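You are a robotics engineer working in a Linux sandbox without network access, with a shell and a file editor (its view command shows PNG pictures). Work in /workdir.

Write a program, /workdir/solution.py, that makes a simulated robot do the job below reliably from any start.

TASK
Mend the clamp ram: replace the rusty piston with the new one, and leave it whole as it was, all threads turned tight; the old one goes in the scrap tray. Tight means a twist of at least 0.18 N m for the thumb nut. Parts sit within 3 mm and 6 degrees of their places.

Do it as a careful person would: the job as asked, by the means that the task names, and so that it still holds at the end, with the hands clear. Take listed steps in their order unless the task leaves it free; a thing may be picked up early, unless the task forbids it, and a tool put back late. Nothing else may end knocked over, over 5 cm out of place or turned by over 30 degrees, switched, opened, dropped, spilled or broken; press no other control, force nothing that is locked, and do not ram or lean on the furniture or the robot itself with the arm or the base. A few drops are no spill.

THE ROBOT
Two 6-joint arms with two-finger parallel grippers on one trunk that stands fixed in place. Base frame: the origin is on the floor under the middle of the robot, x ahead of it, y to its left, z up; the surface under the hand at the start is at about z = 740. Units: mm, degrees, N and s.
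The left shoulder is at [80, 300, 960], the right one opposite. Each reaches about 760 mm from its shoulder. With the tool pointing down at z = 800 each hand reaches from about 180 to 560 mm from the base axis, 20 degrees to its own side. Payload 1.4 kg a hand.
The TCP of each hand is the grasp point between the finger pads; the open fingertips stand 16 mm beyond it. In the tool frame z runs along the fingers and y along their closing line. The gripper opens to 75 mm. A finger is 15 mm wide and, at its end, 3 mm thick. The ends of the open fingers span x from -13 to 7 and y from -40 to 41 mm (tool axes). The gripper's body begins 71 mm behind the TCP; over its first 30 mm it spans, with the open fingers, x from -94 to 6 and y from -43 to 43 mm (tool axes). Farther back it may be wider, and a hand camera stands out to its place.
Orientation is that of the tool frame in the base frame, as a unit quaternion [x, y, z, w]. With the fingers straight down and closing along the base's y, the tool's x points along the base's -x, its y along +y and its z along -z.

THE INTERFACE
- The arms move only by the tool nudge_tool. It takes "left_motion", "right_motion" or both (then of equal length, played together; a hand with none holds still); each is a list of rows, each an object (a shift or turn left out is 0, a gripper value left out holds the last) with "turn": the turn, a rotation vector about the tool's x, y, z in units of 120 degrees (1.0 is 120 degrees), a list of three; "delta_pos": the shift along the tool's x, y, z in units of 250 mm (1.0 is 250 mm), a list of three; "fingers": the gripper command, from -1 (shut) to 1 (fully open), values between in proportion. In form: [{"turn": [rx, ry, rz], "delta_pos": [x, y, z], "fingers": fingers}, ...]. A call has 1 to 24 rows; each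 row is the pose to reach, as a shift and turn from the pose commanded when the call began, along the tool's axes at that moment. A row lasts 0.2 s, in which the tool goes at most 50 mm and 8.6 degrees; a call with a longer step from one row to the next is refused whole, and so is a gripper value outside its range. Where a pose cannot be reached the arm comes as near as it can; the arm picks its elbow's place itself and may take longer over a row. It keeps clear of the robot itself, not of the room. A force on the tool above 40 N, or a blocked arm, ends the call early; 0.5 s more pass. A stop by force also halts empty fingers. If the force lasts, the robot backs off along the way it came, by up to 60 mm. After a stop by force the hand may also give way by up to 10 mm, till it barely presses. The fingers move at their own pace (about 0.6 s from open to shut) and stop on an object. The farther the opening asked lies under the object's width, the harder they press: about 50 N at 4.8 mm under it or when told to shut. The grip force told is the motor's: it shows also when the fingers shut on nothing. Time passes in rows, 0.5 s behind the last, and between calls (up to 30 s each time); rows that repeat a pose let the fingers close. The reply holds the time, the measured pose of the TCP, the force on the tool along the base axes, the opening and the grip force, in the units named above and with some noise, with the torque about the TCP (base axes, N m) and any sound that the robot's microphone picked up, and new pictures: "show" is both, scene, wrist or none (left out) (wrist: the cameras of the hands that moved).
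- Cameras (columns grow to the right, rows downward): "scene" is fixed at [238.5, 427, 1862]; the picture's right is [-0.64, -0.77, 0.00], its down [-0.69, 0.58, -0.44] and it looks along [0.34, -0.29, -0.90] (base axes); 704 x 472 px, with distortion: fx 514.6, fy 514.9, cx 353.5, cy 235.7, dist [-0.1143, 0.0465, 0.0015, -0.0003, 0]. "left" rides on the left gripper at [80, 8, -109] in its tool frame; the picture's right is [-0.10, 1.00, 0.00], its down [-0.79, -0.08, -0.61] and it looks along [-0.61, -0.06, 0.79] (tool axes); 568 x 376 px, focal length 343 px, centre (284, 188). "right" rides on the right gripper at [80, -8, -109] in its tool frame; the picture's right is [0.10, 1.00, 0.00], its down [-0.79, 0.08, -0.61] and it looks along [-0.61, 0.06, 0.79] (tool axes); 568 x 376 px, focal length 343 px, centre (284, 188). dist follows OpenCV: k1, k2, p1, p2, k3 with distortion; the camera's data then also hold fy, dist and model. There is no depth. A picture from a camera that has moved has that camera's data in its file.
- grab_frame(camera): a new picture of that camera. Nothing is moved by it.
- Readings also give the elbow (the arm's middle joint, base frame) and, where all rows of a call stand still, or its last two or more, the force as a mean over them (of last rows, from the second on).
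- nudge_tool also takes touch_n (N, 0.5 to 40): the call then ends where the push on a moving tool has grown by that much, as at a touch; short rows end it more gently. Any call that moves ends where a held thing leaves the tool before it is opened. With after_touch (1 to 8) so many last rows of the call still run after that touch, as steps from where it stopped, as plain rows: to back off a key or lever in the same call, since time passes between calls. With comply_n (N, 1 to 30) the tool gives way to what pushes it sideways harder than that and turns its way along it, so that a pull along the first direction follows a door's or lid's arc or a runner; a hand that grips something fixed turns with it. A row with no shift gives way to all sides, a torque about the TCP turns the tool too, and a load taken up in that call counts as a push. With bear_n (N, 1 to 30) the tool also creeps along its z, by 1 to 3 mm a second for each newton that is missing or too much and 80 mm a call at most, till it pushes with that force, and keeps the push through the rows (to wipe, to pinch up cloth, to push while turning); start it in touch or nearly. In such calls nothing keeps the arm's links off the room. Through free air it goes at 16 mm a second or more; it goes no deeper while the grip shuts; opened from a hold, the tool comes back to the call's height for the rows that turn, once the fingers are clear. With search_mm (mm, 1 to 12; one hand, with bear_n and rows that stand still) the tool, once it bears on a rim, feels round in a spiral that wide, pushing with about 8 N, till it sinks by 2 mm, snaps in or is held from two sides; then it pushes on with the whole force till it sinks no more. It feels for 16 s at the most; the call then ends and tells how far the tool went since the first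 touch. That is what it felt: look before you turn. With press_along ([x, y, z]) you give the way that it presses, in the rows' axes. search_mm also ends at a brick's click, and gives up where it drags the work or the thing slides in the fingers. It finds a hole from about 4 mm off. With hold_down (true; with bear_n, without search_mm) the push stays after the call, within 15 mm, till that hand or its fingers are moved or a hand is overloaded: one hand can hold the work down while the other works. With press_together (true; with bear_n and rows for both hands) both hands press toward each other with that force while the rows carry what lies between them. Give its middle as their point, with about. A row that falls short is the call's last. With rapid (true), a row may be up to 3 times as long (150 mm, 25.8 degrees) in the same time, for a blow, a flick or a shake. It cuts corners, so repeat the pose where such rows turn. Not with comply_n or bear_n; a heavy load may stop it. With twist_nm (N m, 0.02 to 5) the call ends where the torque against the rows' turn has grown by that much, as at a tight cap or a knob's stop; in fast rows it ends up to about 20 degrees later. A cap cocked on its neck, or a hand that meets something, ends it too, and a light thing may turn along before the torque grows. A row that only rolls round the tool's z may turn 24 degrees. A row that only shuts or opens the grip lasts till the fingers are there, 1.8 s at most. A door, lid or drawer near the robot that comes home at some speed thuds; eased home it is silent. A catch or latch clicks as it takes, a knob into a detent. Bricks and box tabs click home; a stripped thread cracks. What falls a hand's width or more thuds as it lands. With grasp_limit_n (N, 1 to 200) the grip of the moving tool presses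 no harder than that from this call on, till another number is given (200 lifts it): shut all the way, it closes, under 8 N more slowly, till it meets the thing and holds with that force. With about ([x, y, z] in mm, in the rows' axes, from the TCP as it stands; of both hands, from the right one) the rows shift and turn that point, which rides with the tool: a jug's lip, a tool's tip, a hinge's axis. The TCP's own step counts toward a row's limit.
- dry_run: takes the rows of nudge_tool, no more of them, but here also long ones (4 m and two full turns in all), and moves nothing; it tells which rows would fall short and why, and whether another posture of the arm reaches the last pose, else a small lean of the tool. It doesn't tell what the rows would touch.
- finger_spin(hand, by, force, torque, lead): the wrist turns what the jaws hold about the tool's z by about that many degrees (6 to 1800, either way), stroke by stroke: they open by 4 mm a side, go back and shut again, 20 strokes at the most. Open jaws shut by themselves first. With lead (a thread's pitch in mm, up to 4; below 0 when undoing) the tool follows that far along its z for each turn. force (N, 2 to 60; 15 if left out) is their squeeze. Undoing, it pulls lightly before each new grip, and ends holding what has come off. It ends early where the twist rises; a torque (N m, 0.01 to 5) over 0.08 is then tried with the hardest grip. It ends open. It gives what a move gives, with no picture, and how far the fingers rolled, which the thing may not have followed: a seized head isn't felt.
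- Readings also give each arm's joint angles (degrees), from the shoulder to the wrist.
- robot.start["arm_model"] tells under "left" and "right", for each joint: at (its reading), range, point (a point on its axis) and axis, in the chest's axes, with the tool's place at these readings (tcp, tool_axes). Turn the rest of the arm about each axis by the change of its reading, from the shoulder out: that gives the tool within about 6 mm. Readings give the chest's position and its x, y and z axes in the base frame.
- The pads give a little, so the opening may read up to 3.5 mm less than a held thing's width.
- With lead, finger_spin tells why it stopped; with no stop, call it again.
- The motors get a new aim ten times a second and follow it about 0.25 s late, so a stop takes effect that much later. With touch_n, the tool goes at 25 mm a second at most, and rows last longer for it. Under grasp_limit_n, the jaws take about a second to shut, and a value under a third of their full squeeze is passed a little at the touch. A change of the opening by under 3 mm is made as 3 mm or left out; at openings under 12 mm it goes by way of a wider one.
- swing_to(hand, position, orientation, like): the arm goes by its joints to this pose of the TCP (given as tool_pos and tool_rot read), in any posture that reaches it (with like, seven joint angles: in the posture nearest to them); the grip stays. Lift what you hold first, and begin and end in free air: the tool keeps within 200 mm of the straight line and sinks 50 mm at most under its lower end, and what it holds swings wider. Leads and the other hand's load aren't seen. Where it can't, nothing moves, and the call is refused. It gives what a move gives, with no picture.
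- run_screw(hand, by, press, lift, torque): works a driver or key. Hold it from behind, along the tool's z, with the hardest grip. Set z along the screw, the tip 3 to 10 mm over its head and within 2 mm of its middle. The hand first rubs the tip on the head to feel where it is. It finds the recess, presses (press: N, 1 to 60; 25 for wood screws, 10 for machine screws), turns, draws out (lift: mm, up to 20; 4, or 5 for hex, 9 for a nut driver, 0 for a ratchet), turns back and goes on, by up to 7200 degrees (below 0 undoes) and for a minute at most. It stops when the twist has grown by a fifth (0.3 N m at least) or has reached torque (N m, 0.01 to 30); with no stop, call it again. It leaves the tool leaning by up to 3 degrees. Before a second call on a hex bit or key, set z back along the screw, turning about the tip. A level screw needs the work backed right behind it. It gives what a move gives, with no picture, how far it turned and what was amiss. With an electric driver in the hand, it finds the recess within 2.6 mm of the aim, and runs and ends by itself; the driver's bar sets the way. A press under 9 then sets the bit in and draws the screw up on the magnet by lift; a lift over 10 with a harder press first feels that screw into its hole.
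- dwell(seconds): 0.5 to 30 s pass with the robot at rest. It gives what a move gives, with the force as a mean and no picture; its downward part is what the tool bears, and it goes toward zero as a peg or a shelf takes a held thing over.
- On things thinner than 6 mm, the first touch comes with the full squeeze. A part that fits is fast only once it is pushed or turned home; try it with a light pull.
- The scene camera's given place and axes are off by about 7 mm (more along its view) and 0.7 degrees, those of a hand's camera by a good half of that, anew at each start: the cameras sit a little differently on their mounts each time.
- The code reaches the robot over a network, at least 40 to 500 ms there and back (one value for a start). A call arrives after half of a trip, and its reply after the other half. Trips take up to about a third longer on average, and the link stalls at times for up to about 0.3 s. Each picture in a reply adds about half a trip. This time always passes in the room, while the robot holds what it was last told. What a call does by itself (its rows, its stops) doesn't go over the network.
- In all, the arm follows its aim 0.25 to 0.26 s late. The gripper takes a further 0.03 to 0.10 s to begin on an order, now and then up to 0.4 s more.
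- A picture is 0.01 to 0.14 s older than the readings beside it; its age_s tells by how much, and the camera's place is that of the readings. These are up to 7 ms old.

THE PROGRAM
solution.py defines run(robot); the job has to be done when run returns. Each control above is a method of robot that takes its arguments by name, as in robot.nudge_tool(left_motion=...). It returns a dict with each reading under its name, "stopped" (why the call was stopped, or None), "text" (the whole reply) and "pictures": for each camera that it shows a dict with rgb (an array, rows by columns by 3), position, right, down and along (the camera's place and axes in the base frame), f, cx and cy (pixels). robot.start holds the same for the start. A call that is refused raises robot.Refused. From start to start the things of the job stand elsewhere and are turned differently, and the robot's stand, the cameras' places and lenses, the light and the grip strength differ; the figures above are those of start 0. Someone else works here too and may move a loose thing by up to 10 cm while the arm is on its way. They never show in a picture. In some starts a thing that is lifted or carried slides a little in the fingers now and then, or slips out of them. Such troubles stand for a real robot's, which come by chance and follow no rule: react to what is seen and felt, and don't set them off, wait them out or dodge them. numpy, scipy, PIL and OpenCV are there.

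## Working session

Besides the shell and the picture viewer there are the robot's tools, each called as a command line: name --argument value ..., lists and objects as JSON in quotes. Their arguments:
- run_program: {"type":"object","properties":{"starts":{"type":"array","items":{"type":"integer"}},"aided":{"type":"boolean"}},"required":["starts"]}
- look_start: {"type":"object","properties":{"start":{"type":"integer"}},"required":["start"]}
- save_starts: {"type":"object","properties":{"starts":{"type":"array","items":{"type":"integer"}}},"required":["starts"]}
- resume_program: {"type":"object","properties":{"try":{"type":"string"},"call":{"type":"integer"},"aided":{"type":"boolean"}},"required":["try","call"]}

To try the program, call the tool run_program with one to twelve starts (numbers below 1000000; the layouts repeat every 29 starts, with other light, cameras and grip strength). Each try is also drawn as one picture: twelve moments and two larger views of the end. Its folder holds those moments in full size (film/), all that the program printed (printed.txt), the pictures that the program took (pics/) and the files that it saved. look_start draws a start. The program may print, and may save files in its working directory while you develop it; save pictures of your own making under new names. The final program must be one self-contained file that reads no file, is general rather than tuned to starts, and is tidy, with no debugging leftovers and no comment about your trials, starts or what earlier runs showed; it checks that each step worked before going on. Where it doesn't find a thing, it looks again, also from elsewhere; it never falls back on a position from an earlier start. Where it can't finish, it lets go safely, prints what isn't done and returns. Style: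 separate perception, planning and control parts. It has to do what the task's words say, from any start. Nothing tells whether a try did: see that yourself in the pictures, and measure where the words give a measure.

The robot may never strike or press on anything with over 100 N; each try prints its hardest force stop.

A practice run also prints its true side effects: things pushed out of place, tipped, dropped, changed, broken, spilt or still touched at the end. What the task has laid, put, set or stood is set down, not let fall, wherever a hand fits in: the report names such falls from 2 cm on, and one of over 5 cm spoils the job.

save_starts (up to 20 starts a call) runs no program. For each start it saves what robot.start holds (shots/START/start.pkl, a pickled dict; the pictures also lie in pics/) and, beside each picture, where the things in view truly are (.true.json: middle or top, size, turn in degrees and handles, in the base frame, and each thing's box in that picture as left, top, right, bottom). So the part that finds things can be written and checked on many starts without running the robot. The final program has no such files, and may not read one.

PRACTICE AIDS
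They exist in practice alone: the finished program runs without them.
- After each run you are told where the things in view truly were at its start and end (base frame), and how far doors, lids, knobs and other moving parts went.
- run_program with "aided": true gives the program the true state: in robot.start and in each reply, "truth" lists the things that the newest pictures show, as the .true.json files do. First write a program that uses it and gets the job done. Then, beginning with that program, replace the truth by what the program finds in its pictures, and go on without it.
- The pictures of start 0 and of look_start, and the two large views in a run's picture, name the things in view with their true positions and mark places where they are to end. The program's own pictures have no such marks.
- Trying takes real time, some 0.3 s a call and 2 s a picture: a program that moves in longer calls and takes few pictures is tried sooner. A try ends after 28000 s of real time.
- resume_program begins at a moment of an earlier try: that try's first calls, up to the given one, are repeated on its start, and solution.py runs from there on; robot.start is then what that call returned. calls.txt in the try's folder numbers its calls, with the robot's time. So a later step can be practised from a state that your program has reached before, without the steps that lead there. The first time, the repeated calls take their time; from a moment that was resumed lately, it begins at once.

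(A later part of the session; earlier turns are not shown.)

run_program --starts '[206,200,9,24]'

```text
start 206: the program ran to its end; ended at 87 s after 34 calls; force stops 0; side effects: none; picture: runs/047_start206/film.png
truly, at the start (base frame, mm): new piston middle [464.0, 341.0, 816.0], turned 48.0 degrees; ram head middle [435.0, 110.0, 852.0], turned -90.0 degrees; rubber pad middle [435.0, 110.0, 908.0], turned -90.0 degrees; thumb nut middle [435.0, 155.0, 871.0], turned -90.0 degrees; thumb nut middle [435.0, 65.0, 871.0], turned -90.0 degrees; rusty piston middle [435.0, 110.0, 846.0], turned -90.0 degrees; ram scrap top [485.0, -190.0, 756.0], turned -90.0 degrees; scrap tray middle [485.0, -190.0, 767.0], turned -90.0 degrees; ram barrel middle [435.0, 110.0, 815.0], turned -90.0 degrees; ram kit board middle [505.0, 110.0, 752.0], turned -90.0 degrees; ram leaflet middle [793.0, 430.0, 873.0], turned -88.0 degrees
truly, at the end (base frame, mm): new piston middle [464.0, 341.0, 816.0], turned 48.0 degrees; ram head middle [435.0, 110.0, 852.0], turned -90.0 degrees; rubber pad middle [435.0, 110.0, 908.0], turned -90.0 degrees; thumb nut middle [435.0, 155.0, 871.0], turned -90.0 degrees; thumb nut middle [435.0, 65.0, 871.0], turned -90.0 degrees; rusty piston middle [435.0, 110.0, 846.0], turned -90.0 degrees; ram scrap top [485.0, -190.0, 756.0], turned -90.0 degrees; scrap tray middle [485.0, -190.0, 767.0], turned -90.0 degrees; ram barrel middle [435.0, 110.0, 815.0], turned -90.0 degrees; ram kit board middle [505.0, 110.0, 752.0], turned -90.0 degrees
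cands [(0.33, [626.0, 364.0], -60), (0.19, [634.0, 596.0], -80)]
cands [(0.66, [418.0, 116.0], 0), (0.3, [378.0, 180.0], 60)]
cands [(0.27, [386.0, 120.0], -30), (0.22, [218.0, -36.0], -20)]
ram [418. 116. 752.] 0.0
cands []
cands [(0.33, [406.0, -192.0], 0), (0.33, [410.0, -192.0], 0)]
cands [(0.84, [450.0, -180.0], -90)]

start 200: the program ran to its end; ended at 96 s after 35 calls; force stops 0; side effects: none; picture: runs/047_start200/film.png
truly, at the start (base frame, mm): new piston middle [500.0, 293.0, 816.0], turned -50.0 degrees; ram head middle [335.0, 110.0, 852.0], turned -90.0 degrees; rubber pad middle [335.0, 110.0, 908.0], turned -90.0 degrees; thumb nut middle [335.0, 155.0, 871.0], turned -90.0 degrees; thumb nut middle [335.0, 65.0, 871.0], turned -90.0 degrees; rusty piston middle [335.0, 110.0, 846.0], turned -90.0 degrees; ram scrap top [385.0, -190.0, 756.0], turned -90.0 degrees; scrap tray middle [385.0, -190.0, 767.0], turned -90.0 degrees; ram barrel middle [335.0, 110.0, 815.0], turned -90.0 degrees; ram kit board middle [405.0, 110.0, 752.0], turned -90.0 degrees; ram leaflet middle [684.0, 449.0, 873.0], turned -91.0 degrees
truly, at the end (base frame, mm): new piston middle [500.0, 293.0, 816.0], turned -50.0 degrees; ram head middle [335.0, 110.0, 852.0], turned -90.0 degrees; rubber pad middle [335.0, 110.0, 908.0], turned -90.0 degrees; thumb nut middle [335.0, 155.0, 871.0], turned -90.0 degrees; thumb nut middle [335.0, 65.0, 871.0], turned -90.0 degrees; rusty piston middle [335.0, 110.0, 846.0], turned -90.0 degrees; ram scrap top [385.0, -190.0, 756.0], turned -90.0 degrees; scrap tray middle [385.0, -190.0, 767.0], turned -90.0 degrees; ram barrel middle [335.0, 110.0, 815.0], turned -90.0 degrees; ram kit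 board middle [405.0, 110.0, 752.0], turned -90.0 degrees; ram leaflet middle [684.0, 449.0, 873.0], turned -91.0 degrees
cands [(0.59, [338.0, 124.0], 0), (0.34, [498.0, 448.0], -90)]
cands [(0.56, [334.0, 108.0], 0), (0.29, [466.0, 296.0], -50)]
cands [(0.65, [330.0, 76.0], 0), (0.27, [190.0, -48.0], -10)]
ram [330.  76. 752.] 0.0
cands [(0.87, [406.0, -152.0], 30)]
cands [(0.91, [378.0, -176.0], -90)]
cands [(0.89, [366.0, -208.0], -90), (0.89, [370.0, -208.0], -90)]

start 9: the program ran to its end; ended at 88 s after 34 calls; force stops 0; side effects: none; picture: runs/047_start9/film.png
truly, at the start (base frame, mm): new piston middle [634.0, 366.0, 816.0], turned -108.0 degrees; ram head middle [485.0, 160.0, 852.0], turned -90.0 degrees; rubber pad middle [485.0, 160.0, 908.0], turned -90.0 degrees; thumb nut middle [485.0, 205.0, 871.0], turned -90.0 degrees; thumb nut middle [485.0, 115.0, 871.0], turned -90.0 degrees; rusty piston middle [485.0, 160.0, 846.0], turned -90.0 degrees; ram scrap top [535.0, -140.0, 756.0], turned -90.0 degrees; ram barrel middle [485.0, 160.0, 815.0], turned -90.0 degrees; scrap tray middle [535.0, -140.0, 767.0], turned -90.0 degrees; ram kit board middle [555.0, 160.0, 752.0], turned -90.0 degrees
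truly, at the end (base frame, mm): new piston middle [634.0, 366.0, 816.0], turned -108.0 degrees; ram head middle [485.0, 160.0, 852.0], turned -90.0 degrees; rubber pad middle [485.0, 160.0, 908.0], turned -90.0 degrees; thumb nut middle [485.0, 205.0, 871.0], turned -90.0 degrees; thumb nut middle [485.0, 115.0, 871.0], turned -90.0 degrees; rusty piston middle [485.0, 160.0, 846.0], turned -90.0 degrees; ram scrap top [535.0, -140.0, 756.0], turned -90.0 degrees; scrap tray middle [535.0, -140.0, 767.0], turned -90.0 degrees; ram barrel middle [485.0, 160.0, 815.0], turned -90.0 degrees; ram kit board middle [555.0, 160.0, 752.0], turned -90.0 degrees
cands [(0.74, [474.0, 172.0], 0), (0.19, [434.0, -96.0], 0)]
cands [(0.67, [462.0, 160.0], 0), (0.26, [246.0, 0.0], 20)]
cands [(0.21, [238.0, -16.0], -20), (0.2, [430.0, -140.0], -90)]
ram [474. 172. 752.] 0.0
cands [(0.99, [526.0, -124.0], -90), (0.17, [658.0, -124.0], -90)]
cands [(0.22, [494.0, -120.0], -80), (0.19, [570.0, -20.0], -30)]
cands [(0.98, [534.0, -116.0], -90), (0.31, [658.0, -108.0], -90)]

start 24: the program ran to its end; ended at 89 s after 34 calls; force stops 0; side effects: none; picture: runs/047_start24/film.png
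truly, at the start (base frame, mm): new piston middle [520.0, 43.0, 816.0], turned 69.0 degrees; ram head middle [385.0, 10.0, 852.0], turned -90.0 degrees; rubber pad middle [385.0, 10.0, 908.0], turned -90.0 degrees; thumb nut middle [385.0, 55.0, 871.0], turned -90.0 degrees; thumb nut middle [385.0, -35.0, 871.0], turned -90.0 degrees; ram scrap top [435.0, -290.0, 756.0], turned -90.0 degrees; scrap tray middle [435.0, -290.0, 767.0], turned -90.0 degrees; ram barrel middle [385.0, 10.0, 815.0], turned -90.0 degrees; ram kit board middle [455.0, 10.0, 752.0], turned -90.0 degrees; ram leaflet middle [747.0, 320.0, 873.0], turned -87.0 degrees
truly, at the end (base frame, mm): new piston middle [520.0, 43.0, 816.0], turned 69.0 degrees; ram head middle [385.0, 10.0, 852.0], turned -90.0 degrees; rubber pad middle [385.0, 10.0, 908.0], turned -90.0 degrees; thumb nut middle [385.0, 55.0, 871.0], turned -90.0 degrees; thumb nut middle [385.0, -35.0, 871.0], turned -90.0 degrees; rusty piston middle [385.0, 10.0, 846.0], turned -90.0 degrees; ram scrap top [435.0, -290.0, 756.0], turned -90.0 degrees; scrap tray middle [435.0, -290.0, 767.0], turned -90.0 degrees; ram barrel middle [385.0, 10.0, 815.0], turned -90.0 degrees; ram kit board middle [455.0, 10.0, 752.0], turned -90.0 degrees
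cands [(0.72, [378.0, 8.0], 0), (0.42, [626.0, 204.0], -50)]
cands [(0.31, [570.0, 376.0], 80), (0.26, [342.0, 0.0], 40)]
cands [(0.27, [494.0, 20.0], -70), (0.27, [342.0, -84.0], -40)]
ram [378.   8. 752.] 0.0
cands [(0.99, [426.0, -288.0], -90)]
cands [(0.9, [406.0, -276.0], -90)]
cands [(0.89, [406.0, -296.0], -90)]
```

```bash
cd /workdir/dev; ls; wc -l a_geom.py b_model.py c_see.py d_plan.py e_arm.py f_job.py; sed -n 95,135p mock.py; cat mk_m.sh; cat mk.sh
```

```text
a_geom.py
b_model.py
ba.py
ba1.py
ba2.py
ba3.py
base.py
c_see.py
crop.py
d_plan.py
dbg.py
ds.py
e1.py
e2.py
e3.py
e_arm.py
ed.py
f_job.py
fing.pkl
fing.py
g1.py
g2.py
geo1.py
k1.pkl
k1.py
k2.py
k3.py
k4.py
kin.py
lg.py
mk.sh
mk_m.sh
mkfinal.py
mock.py
mont.py
old_c_see.py
old_e_arm.py
old_f_job.py
ov.py
reach.py
rp1.py
rp2.py
rp3.py
s1.py
s2.py
s3.py
s4.py
s5.py
s6.py
s7.py
s8.py
s9.py
sight.pkl
t1.py
t10.py
t11.py
t12.py
t13.py
t2.py
t3.py
t4.py
t5.py
t6.py
t7.py
t8.py
t9.py
trk.py
v22
v24
v26
v27
v31
v35
v38
v44
which.txt
x0.py
x0q.py
x1.py
x10.py
x11.py
x12.py
x13.py
x14.py
x15.py
x16.py
x2.py
x3.py
x4.py
x5.py
x6.py
x7.py
x8.py
x8a.py
x8d.py
x8e.py
x9.py
  171 a_geom.py
  125 b_model.py
  469 c_see.py
  361 d_plan.py
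  215 e_arm.py
  653 f_job.py
 1994 total
        s.w[h]=w
    def nudge_tool(s,left_motion=None,right_motion=None,rapid=False,grasp_limit_n=None):
        h='left' if left_motion else 'right';rows=left_motion or right_motion;k=s.kin[h];T0=last=k.forward(s.cmd[h]);assert len(rows)<=24
        goals=[T0@pose(turn(np.array(r['turn'])*120),np.array(r['delta_pos'])*250) for r in rows]
        for g in goals:
            d=difference(g,last);last=g
            if length(d[:3])>50*(1+2*rapid) or length(d[3:])>8.6*(1+2*rapid): s.note('REFUSED',h,'',d);raise s.Refused('step too long')
        s.t+=0.9+0.2*len(rows)
        if s.moves and len(rows)>8 and not any(s.held.values()) and not rapid and s.tool(h)[2,3]>140 and s.rng.random()<0.04:
            p=s.rng.choice([p for p in s.S.parts if not p.seated and p.upright and length(p.pose[:2,3]-s.S.tray.pose[:2,3])>60] or [None])
            if p: s.land(p,p.pose[:2,3],(0,),45);s.moves-=1;print('@@ moved',p.name,p.pose[:3,3])
        slip=-1
        if s.held[h] and not rapid and len(rows)>4 and not (s.held[h][0].ax is not None and s.held[h][0].thread is not None):
            s.slipat-=1
            if s.slipat==0: slip=s.rng.integers(len(rows));s.slips-=1
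        for i,(r,g) in enumerate(zip(rows,goals)):
            if 'fingers' in r and i==1: s.fingers(h,(r['fingers']+1)*37.5)
            q,e=k.solve(g,s.cmd[h])
            if e>0.5: s.note('SHORT',h,'',round(e,1))
            s.place(h,q)
            if i==slip: s.let_go(h,True);s.w[h]=0;return s.reply('the held thing left the tool')
        return s.reply()
    def dwell(s,seconds): return s.reply()
    def swing_to(s,hand,position,orientation,like):
        s.place(hand,np.array(like)[JOINTS]);return s.reply()
    def grab_frame(s,camera):
        if camera=='scene': return dict(pictures=s.start['pictures'])
        h=camera;C=s.kin[h].forward(s.q[h])@MOUNT[h];V=inverse(s.tool(h)@MOUNT[h]);f=343.
        d=dict(position=C[:3,3],right=C[:3,0],down=C[:3,1],along=C[:3,2],f=f,cx=284,cy=188,rgb=np.zeros((376,568,3),np.uint8));pic=Picture(d)
        u,v=np.meshgrid(np.arange(568.),np.arange(376.));R=pic.rays(np.c_[u.ravel(),v.ravel()]).reshape(376,568,3)
        im=np.zeros((376,568,3),np.float32)+COL['table'];Z=np.full((376,568),np.inf);o='left' if h=='right' else 'right'
        for solids,T in [([BOARD],np.eye(4))]+s.S.bodies()+finger_bodies(s.tool(o),s.w[o]):
            T=V@T;org=inverse(T)[:3,3]
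            for so in solids:
                cs=apply(T,so.centre+so.half*np.array(list(itertools.product((-1,1),repeat=3))))
                if cs[:,2].max()<5: continue
                px=pic.pixels(cs);a,b=(np.clip(px.min(0)-1,0,600).astype(int),np.clip(px.max(0)+2,0,600).astype(int)) if cs[:,2].min()>5 else((0,0),(568,376))
                sl=np.s_[a[1]:b[1],a[0]:b[0]];r=R[sl]
                if not r.size: continue
                lr=r.reshape(-1,3)@T[:3,:3];z,fc=so.entry(org,lr);z=z.reshape(r.shape[:2]);m=z<Z[sl];Z[sl][m]=z[m]
                im[sl][m]=np.array(COL[so.colour])*(np.array([.62,.62 if so.is_round else .8,1])[fc.reshape(z.shape)[m]])[:,None]
# mk_m.sh "lay seed slips moves" ... : run mocks two at a time
printf '%s\n' "$@" | xargs -P2 -I{} sh -c 'f=/tmp/m/$(echo {} | tr " " _).txt; timeout 900 python3 mock.py {} > $f 2>&1; (grep -a "^Setback\|^@@ slip\|^@@ moved\|Error" $f | uniq -c | cut -c4-110 | head -${N:-12}; grep -a RESULT $f) > $f.s; cat $f.s'
cat a_geom.py b_model.py c_see.py d_plan.py e_arm.py f_job.py dbg.py "$@" > ../solution.py
```

```bash
cd /workdir/dev; cat a_geom.py b_model.py
```

```text
"""Mend the clamp ram: strip it, swap the rusty piston for the new one, and build it up again.

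All places are kept in the ram's own frame (origin under its middle, on the board; y along its head).
The hand cameras fit solid models to their pictures, which both finds the parts and calibrates the arms.
"""
import copy
import functools
import itertools

import cv2
import numpy as np
from scipy.spatial.distance import cdist
from scipy.spatial.transform import Rotation

# ======================================================================================================
# Geometry
# ======================================================================================================

UP = np.array([0.0, 0.0, 1.0])


def turn(vector):
    """Rotation matrix of a rotation vector given in degrees."""
    return cv2.Rodrigues(np.radians(np.asarray(vector, float)))[0]


def turn_vector(R):
    return np.degrees(Rotation.from_matrix(R).as_rotvec())


def pose(R=None, p=(0, 0, 0)):
    T = np.eye(4)
    if R is not None:
        T[:3, :3] = R
    T[:3, 3] = p
    return T


def inverse(T):
    return pose(T[:3, :3].T, -T[:3, :3].T @ T[:3, 3])


def apply(T, points):
    return np.asarray(points, float) @ T[:3, :3].T + T[:3, 3]


def shifted(T, shift):
    return pose(T[:3, :3], T[:3, 3] + shift)


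def twist_pose(x):
    return pose(turn(x[3:]), x[:3])


def difference(A, B):
    """Shift (mm) and turn (degrees) that take pose B to pose A, along the outer frame's axes."""
    return np.r_[A[:3, 3] - B[:3, 3], turn_vector(A[:3, :3] @ B[:3, :3].T)]


def moved(T, x):
    return pose(turn(x[3:]) @ T[:3, :3], T[:3, 3] + x[:3])


def length(v):
    return float(np.linalg.norm(v))


def wrap(angle, period=360.0):
    return (angle + period / 2) % period - period / 2


def heading_of(T):
    return float(np.degrees(np.arctan2(T[1, 0], T[0, 0])))


def tilt_of(T):
    return float(np.degrees(np.arccos(np.clip(T[2, 2], -1, 1))))


def nearest_axes(T, axes, is_round):
    """The axes of a part's pose, turned about their z as its shape allows to be nearest to `axes`."""
    R = T[:3, :3].T @ axes
    spin = np.degrees(np.arctan2(R[1, 0] - R[0, 1], R[0, 0] + R[1, 1]))
    return T[:3, :3] @ turn([0, 0, spin if is_round else 180 * round(spin / 180)])


def hand_axes(heading, lean=0.0):
    """Fingers down with the camera behind them, facing `heading`, tips swung forward by `lean`."""
    return turn([0, 0, heading]) @ turn([0, -lean, 0]) @ np.diag([-1.0, 1.0, -1.0])


def ramp(x, low, high):
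    return np.clip((x - low) / (high - low), 0, 1)


class Solid:
    """An upright box or cylinder of one colour. The edges of a `blind` solid are not looked for."""

    def __init__(self, is_round, centre, half, heights, colour, blind=False):
        self.is_round, self.colour, self.blind = is_round, colour, blind
        self.centre = np.array([centre[0], centre[1], sum(heights) / 2])
        self.half = np.array([half[0], half[1], (heights[1] - heights[0]) / 2])

    def distance(self, points):
        d = np.abs(points - self.centre) - self.half
        if self.is_round:
            d = np.c_[np.linalg.norm(points[:, :2] - self.centre[:2], axis=1) - self.half[0], d[:, 2]]
        return np.linalg.norm(np.maximum(d, 0), axis=1) + np.minimum(d.max(1), 0)

    def entry(self, origin, rays):
        """Depth (infinite at a miss) and face number where each ray enters the solid."""
        o = origin - self.centre
        with np.errstate(all="ignore"):
            a, b = (-self.half - o) / rays, (self.half - o) / rays
            near, far = np.minimum(a, b), np.maximum(a, b)
            if self.is_round:
                square, mixed = (rays[:, :2] ** 2).sum(1), rays[:, :2] @ o[:2]
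                root = np.sqrt(mixed ** 2 - square * (o[:2] @ o[:2] - self.half[0] ** 2))
                near[:, :2], far[:, :2] = ((-mixed - root) / square)[:, None], ((root - mixed) / square)[:, None]
            depth = near.max(1)
            return np.where((depth < far.min(1)) & (depth > 0), depth, np.inf), near.argmax(1)

    def edges(self, eye, gap):
        """Points `gap` apart on the edges and on the outline seen from `eye`, and their tangents."""
        points, tangents, lines = [], [], []
        if self.is_round:
            radius = self.half[0]
            t = np.linspace(0, 2 * np.pi, max(12, int(2 * np.pi * radius / gap)), endpoint=False)
            for z in (-self.half[2], self.half[2])[self.colour == "hole":]:
                points.append(np.c_[radius * np.cos(t), radius * np.sin(t), np.full(len(t), z)])
                tangents.append(np.c_[-np.sin(t), np.cos(t), 0 * t])
            e = eye[:2] - self.centre[:2]
            if length(e) > radius:
                for side in (-1, 1):
                    a = np.arctan2(e[1], e[0]) + side * np.arccos(radius / length(e))
                    lines.append((radius * np.array([np.cos(a), np.sin(a), 0]), 2))
        else:
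            for axis in range(3):
                for signs in ((0, 1, 1), (0, 1, -1), (0, -1, 1), (0, -1, -1)):
                    lines.append((np.roll(signs, axis) * self.half, axis))
        for middle, axis in lines:
            count = max(2, int(2 * self.half[axis] / gap))
            t = (2 * (np.arange(count) + 0.5) / count - 1) * self.half[axis]
            points.append(middle + np.outer(t, np.eye(3)[axis]))
            tangents.append(np.tile(np.eye(3)[axis], (count, 1)))
        return np.vstack(points) + self.centre, np.vstack(tangents)


def gap_to(points, bodies):
    """Least distance of points from bodies (solids, pose), as far as it matters."""
    least = 60.0
    for solids, T in bodies:
        local = apply(inverse(T), points)
        local = local[np.linalg.norm(local - [0, 0, 50], axis=1) < 125 + least]
        if len(local):
            least = min([least] + [solid.distance(local).min() for solid in solids])
    return least


def block(half_x, half_y, bottom, top, colour, at=(0, 0), blind=False):
    return Solid(False, at, (half_x, half_y), (bottom, top), colour, blind)


def drum(radius, bottom, top, colour, at=(0, 0), blind=False):
    return Solid(True, at, (radius, radius), (bottom, top), colour, blind)


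def hole(radius, level, at=(0, 0)):
    return drum(radius, level - 0.02, level + 0.02, "hole", at)


# ======================================================================================================
# What the things are like (mm; each from its own foot)
# ======================================================================================================

STUD_Y, STUD_TOP, BARREL_TOP, BORE_FLOOR = 45.0, 127.0, 96.0, 30.0
HEAD_SPIGOT, HEAD_HEIGHT, NUT_HEIGHT, PAD_HEIGHT, PISTON_HEIGHT = 6.0, 20.8, 17.7, 25.0, 128.0
HEAD_SEAT = BARREL_TOP - HEAD_SPIGOT
NUT_SEAT = HEAD_SEAT + HEAD_HEIGHT
ROD_TOP = BORE_FLOOR + PISTON_HEIGHT
PAD_SEAT = 144.3

BARREL = [block(53.3, 73.3, 0, 14.8, "blue"), block(26.7, 57.1, 14.8, 27.5, "blue"),
          drum(23.75, 27.5, BARREL_TOP, "steel"), block(10, 4, 16, 26, "brass", (36, 0), blind=True)]
for _s in (-1, 1):
    BARREL += [drum(2.85, 27.5, STUD_TOP, "steel", (0, _s * STUD_Y)),
               drum(4, 14.8, 18, "steel", (42.1, _s * 60)), drum(4, 14.8, 18, "steel", (-42.1, _s * 60)),
               block(6.5, 54.5, 0, 11.8, "dark", (_s * 61.5, 0), blind=True),
               block(39.5, 6.5, 0, 11.8, "dark", (0, _s * 81.5), blind=True)]
BARREL += [hole(20.95, BARREL_TOP)]
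HEAD = [block(24.93, 57.4, HEAD_SPIGOT, HEAD_HEIGHT, "blue"), drum(19, 0, HEAD_SPIGOT, "blue", blind=True),
        hole(6.45, HEAD_HEIGHT), hole(3.4, HEAD_HEIGHT, (0, STUD_Y)), hole(3.4, HEAD_HEIGHT, (0, -STUD_Y))]
NUT = [drum(7.2, 0, 6.9, "brass"), drum(12.77, 6.9, NUT_HEIGHT, "brass"), hole(3.25, NUT_HEIGHT)]
PAD = [drum(14.75, 0, 16.4, "red"), drum(16.85, 16.4, 23.1, "red"), drum(14.5, 23.1, PAD_HEIGHT, "red", blind=True)]
OLD_PISTON, NEW_PISTON = ([drum(19, 0, 20.5, colour), drum(5.9, 20.5, 125.7, colour),
                           drum(4.45, 125.7, PISTON_HEIGHT, colour)] for colour in ("rust", "steel"))
NEW_PISTON += [drum(19.02, 3.7, 16.3, "rust")]
TRAY_FLOOR, TRAY_SHAPE = 4.0, block(55, 85, 0, 30, "yellow")
TRAY = [block(55, 85, 0, TRAY_FLOOR, "yellow")]
for _s in (-1, 1):
    TRAY += [block(1.5, 85, 0, 30, "yellow", (_s * 53.5, 0)), block(55, 1.5, 0, 30, "yellow", (0, _s * 83.5))]
BOARD_LEVEL, TABLE = 752.0, -12.0
BOARD = block(160, 410, TABLE, 0, "grey", (70, 0))
PITCH, THREAD_LENGTH = 1.0, 6.0

# The hand cameras in the tool frame, and one finger's outline from its root to its tip and back.
MOUNT = {hand: pose(Rotation.from_matrix([[-0.0975 * side, -0.787, -0.6092], [0.9952, -0.077 * side, -0.0597 * side],
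                                          [0, -0.6121, 0.7908]]).as_matrix(), (80, 7.8 * side, -109.1))
         for hand, side in (("left", 1), ("right", -1))}
FINGER = np.array([[6, 23.49, -49], [6, 20.71, -42], [6, 16.49, -32], [6, 11.42, -20], [6, 7.36, -10], [6, 5.64, 0],
                   [6, 4.19, 8], [6, 2.74, 16], [6, -0.03, 16], [-4.78, -0.03, 16], [-12.74, 0.07, 8],
                   [-19.68, 0.17, 0], [-29.04, 0.9, -10], [-38.03, 1.5, -20], [-46.8, 2.07, -30]])
PINCH, FULL_OPENING, FULL_SQUEEZE = np.array([-2.0, 0.0, 8.0]), 75.0, 200


class Part:
    """A loose part: its shape, how it is handled, its seat on the ram, and where it is known to be.

    It is gripped `grips[0]` above its foot, or `grips[1]` if it has fallen over, to one of the `tilts`.
    Up to `guided` above its seat it is still on its rod or in its bore; within `play` of its seat it counts as home.
    Its weight draws the arm down by up to `sag`.
    """

    def __init__(self, name, solids, width, grips, seat, guided, tilts=(0,), sag=0, squeeze=FULL_SQUEEZE):
        self.name, self.solids, self.width, self.grips, self.tilts = name, solids, width, grips, tilts
        self.seat, self.guided, self.sag, self.squeeze = pose(p=seat), guided - seat[2], sag, squeeze
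        self.outline = np.vstack([solid.edges(UP, 6)[0] for solid in solids])
        self.height, self.radius = self.outline[:, 2].max(), np.hypot(*self.outline.T[:2]).max()
        self.mark = max(solids, key=lambda solid: solid.half[0])
        self.is_round, self.least_seen = self.mark.is_round, min(0.4 * len(self.outline), 80)
        self.play = 5.0 if self.height > 100 else 2.5
        self.pose, self.seated, self.last_seen = self.seat, True, None

    @property
    def body(self):
        return self.solids, self.pose

    @property
    def level(self):
        return self.pose[2, 3] - self.seat[2, 3]

    @property
    def top(self):
        return apply(self.pose, self.outline)[:, 2].max()

    @property
    def upright(self):
        return tilt_of(self.pose) < 20

    def resting(self, tilt, yaw=0.0):
        """Its pose when it touches level ground so tilted, with its widest piece over the origin."""
        R = turn([0, 0, yaw]) @ turn([0, tilt, 0])
        return pose(R, -(self.outline @ R[2]).min() * UP - R @ self.mark.centre * [1, 1, 0])

    def is_over_seat(self, T):
        return length((T[:2, 3] - self.seat[:2, 3])) < 4 + self.play

    def lose(self):
        self.last_seen, self.pose, self.seated = self.pose, None, False

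    def find(self, T):
        """Take it that the part is at T; of two ends that look alike, each is where it was nearest to."""
        keep = self.is_round or self.last_seen is None
        self.pose = T if keep else pose(nearest_axes(T, self.last_seen[:3, :3], False), T[:3, 3])

    def sit(self, level=0.0):
        """Take it that the part is on the ram, so far above its seat."""
        self.pose, self.seated = shifted(self.seat, level * UP), True


class Scene:
    """What is known of the things. The pad is held gently, since its socket has to stay round."""

    def __init__(self):
        self.pad = Part("rubber pad", PAD, 33.4, (17.5, 16.5), (0, 0, PAD_SEAT), ROD_TOP, (0, 83, 180), squeeze=10)
        self.nuts = [Part(f"{name} thumb nut", NUT, 25.4, (14, 10), (0, y, NUT_SEAT), STUD_TOP, (0, 51, 90, 180))
                     for name, y in (("left", STUD_Y), ("right", -STUD_Y))]
        self.head = Part("ram head", HEAD, 49.8, (14.5, 14.5), (0, 0, HEAD_SEAT), ROD_TOP, sag=14)
        self.old, self.new = (Part(name, solids, 11.4, (106, 80), (0, 0, BORE_FLOOR), BARREL_TOP, (0, 97, 80, 55), 14)
                              for name, solids in (("rusty piston", OLD_PISTON), ("new piston", NEW_PISTON)))
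        self.tray = Part("scrap tray", TRAY, 110, (), (0, 0, 0), 0)
        self.parts = [self.pad, *self.nuts, self.head, self.old, self.new, self.tray]
        self.bad_spots = []
        for part in (self.new, self.tray):
            part.pose, part.seated = None, False

    def ram(self, but=None):
        return [(BARREL, np.eye(4))] + [part.body for part in self.parts if part.seated and part is not but]

    def loose(self, but=None):
        return [part.body for part in self.parts if not part.seated and part.pose is not None and part is not but]

    def bodies(self, but=None):
        return self.ram(but) + self.loose(but)
```

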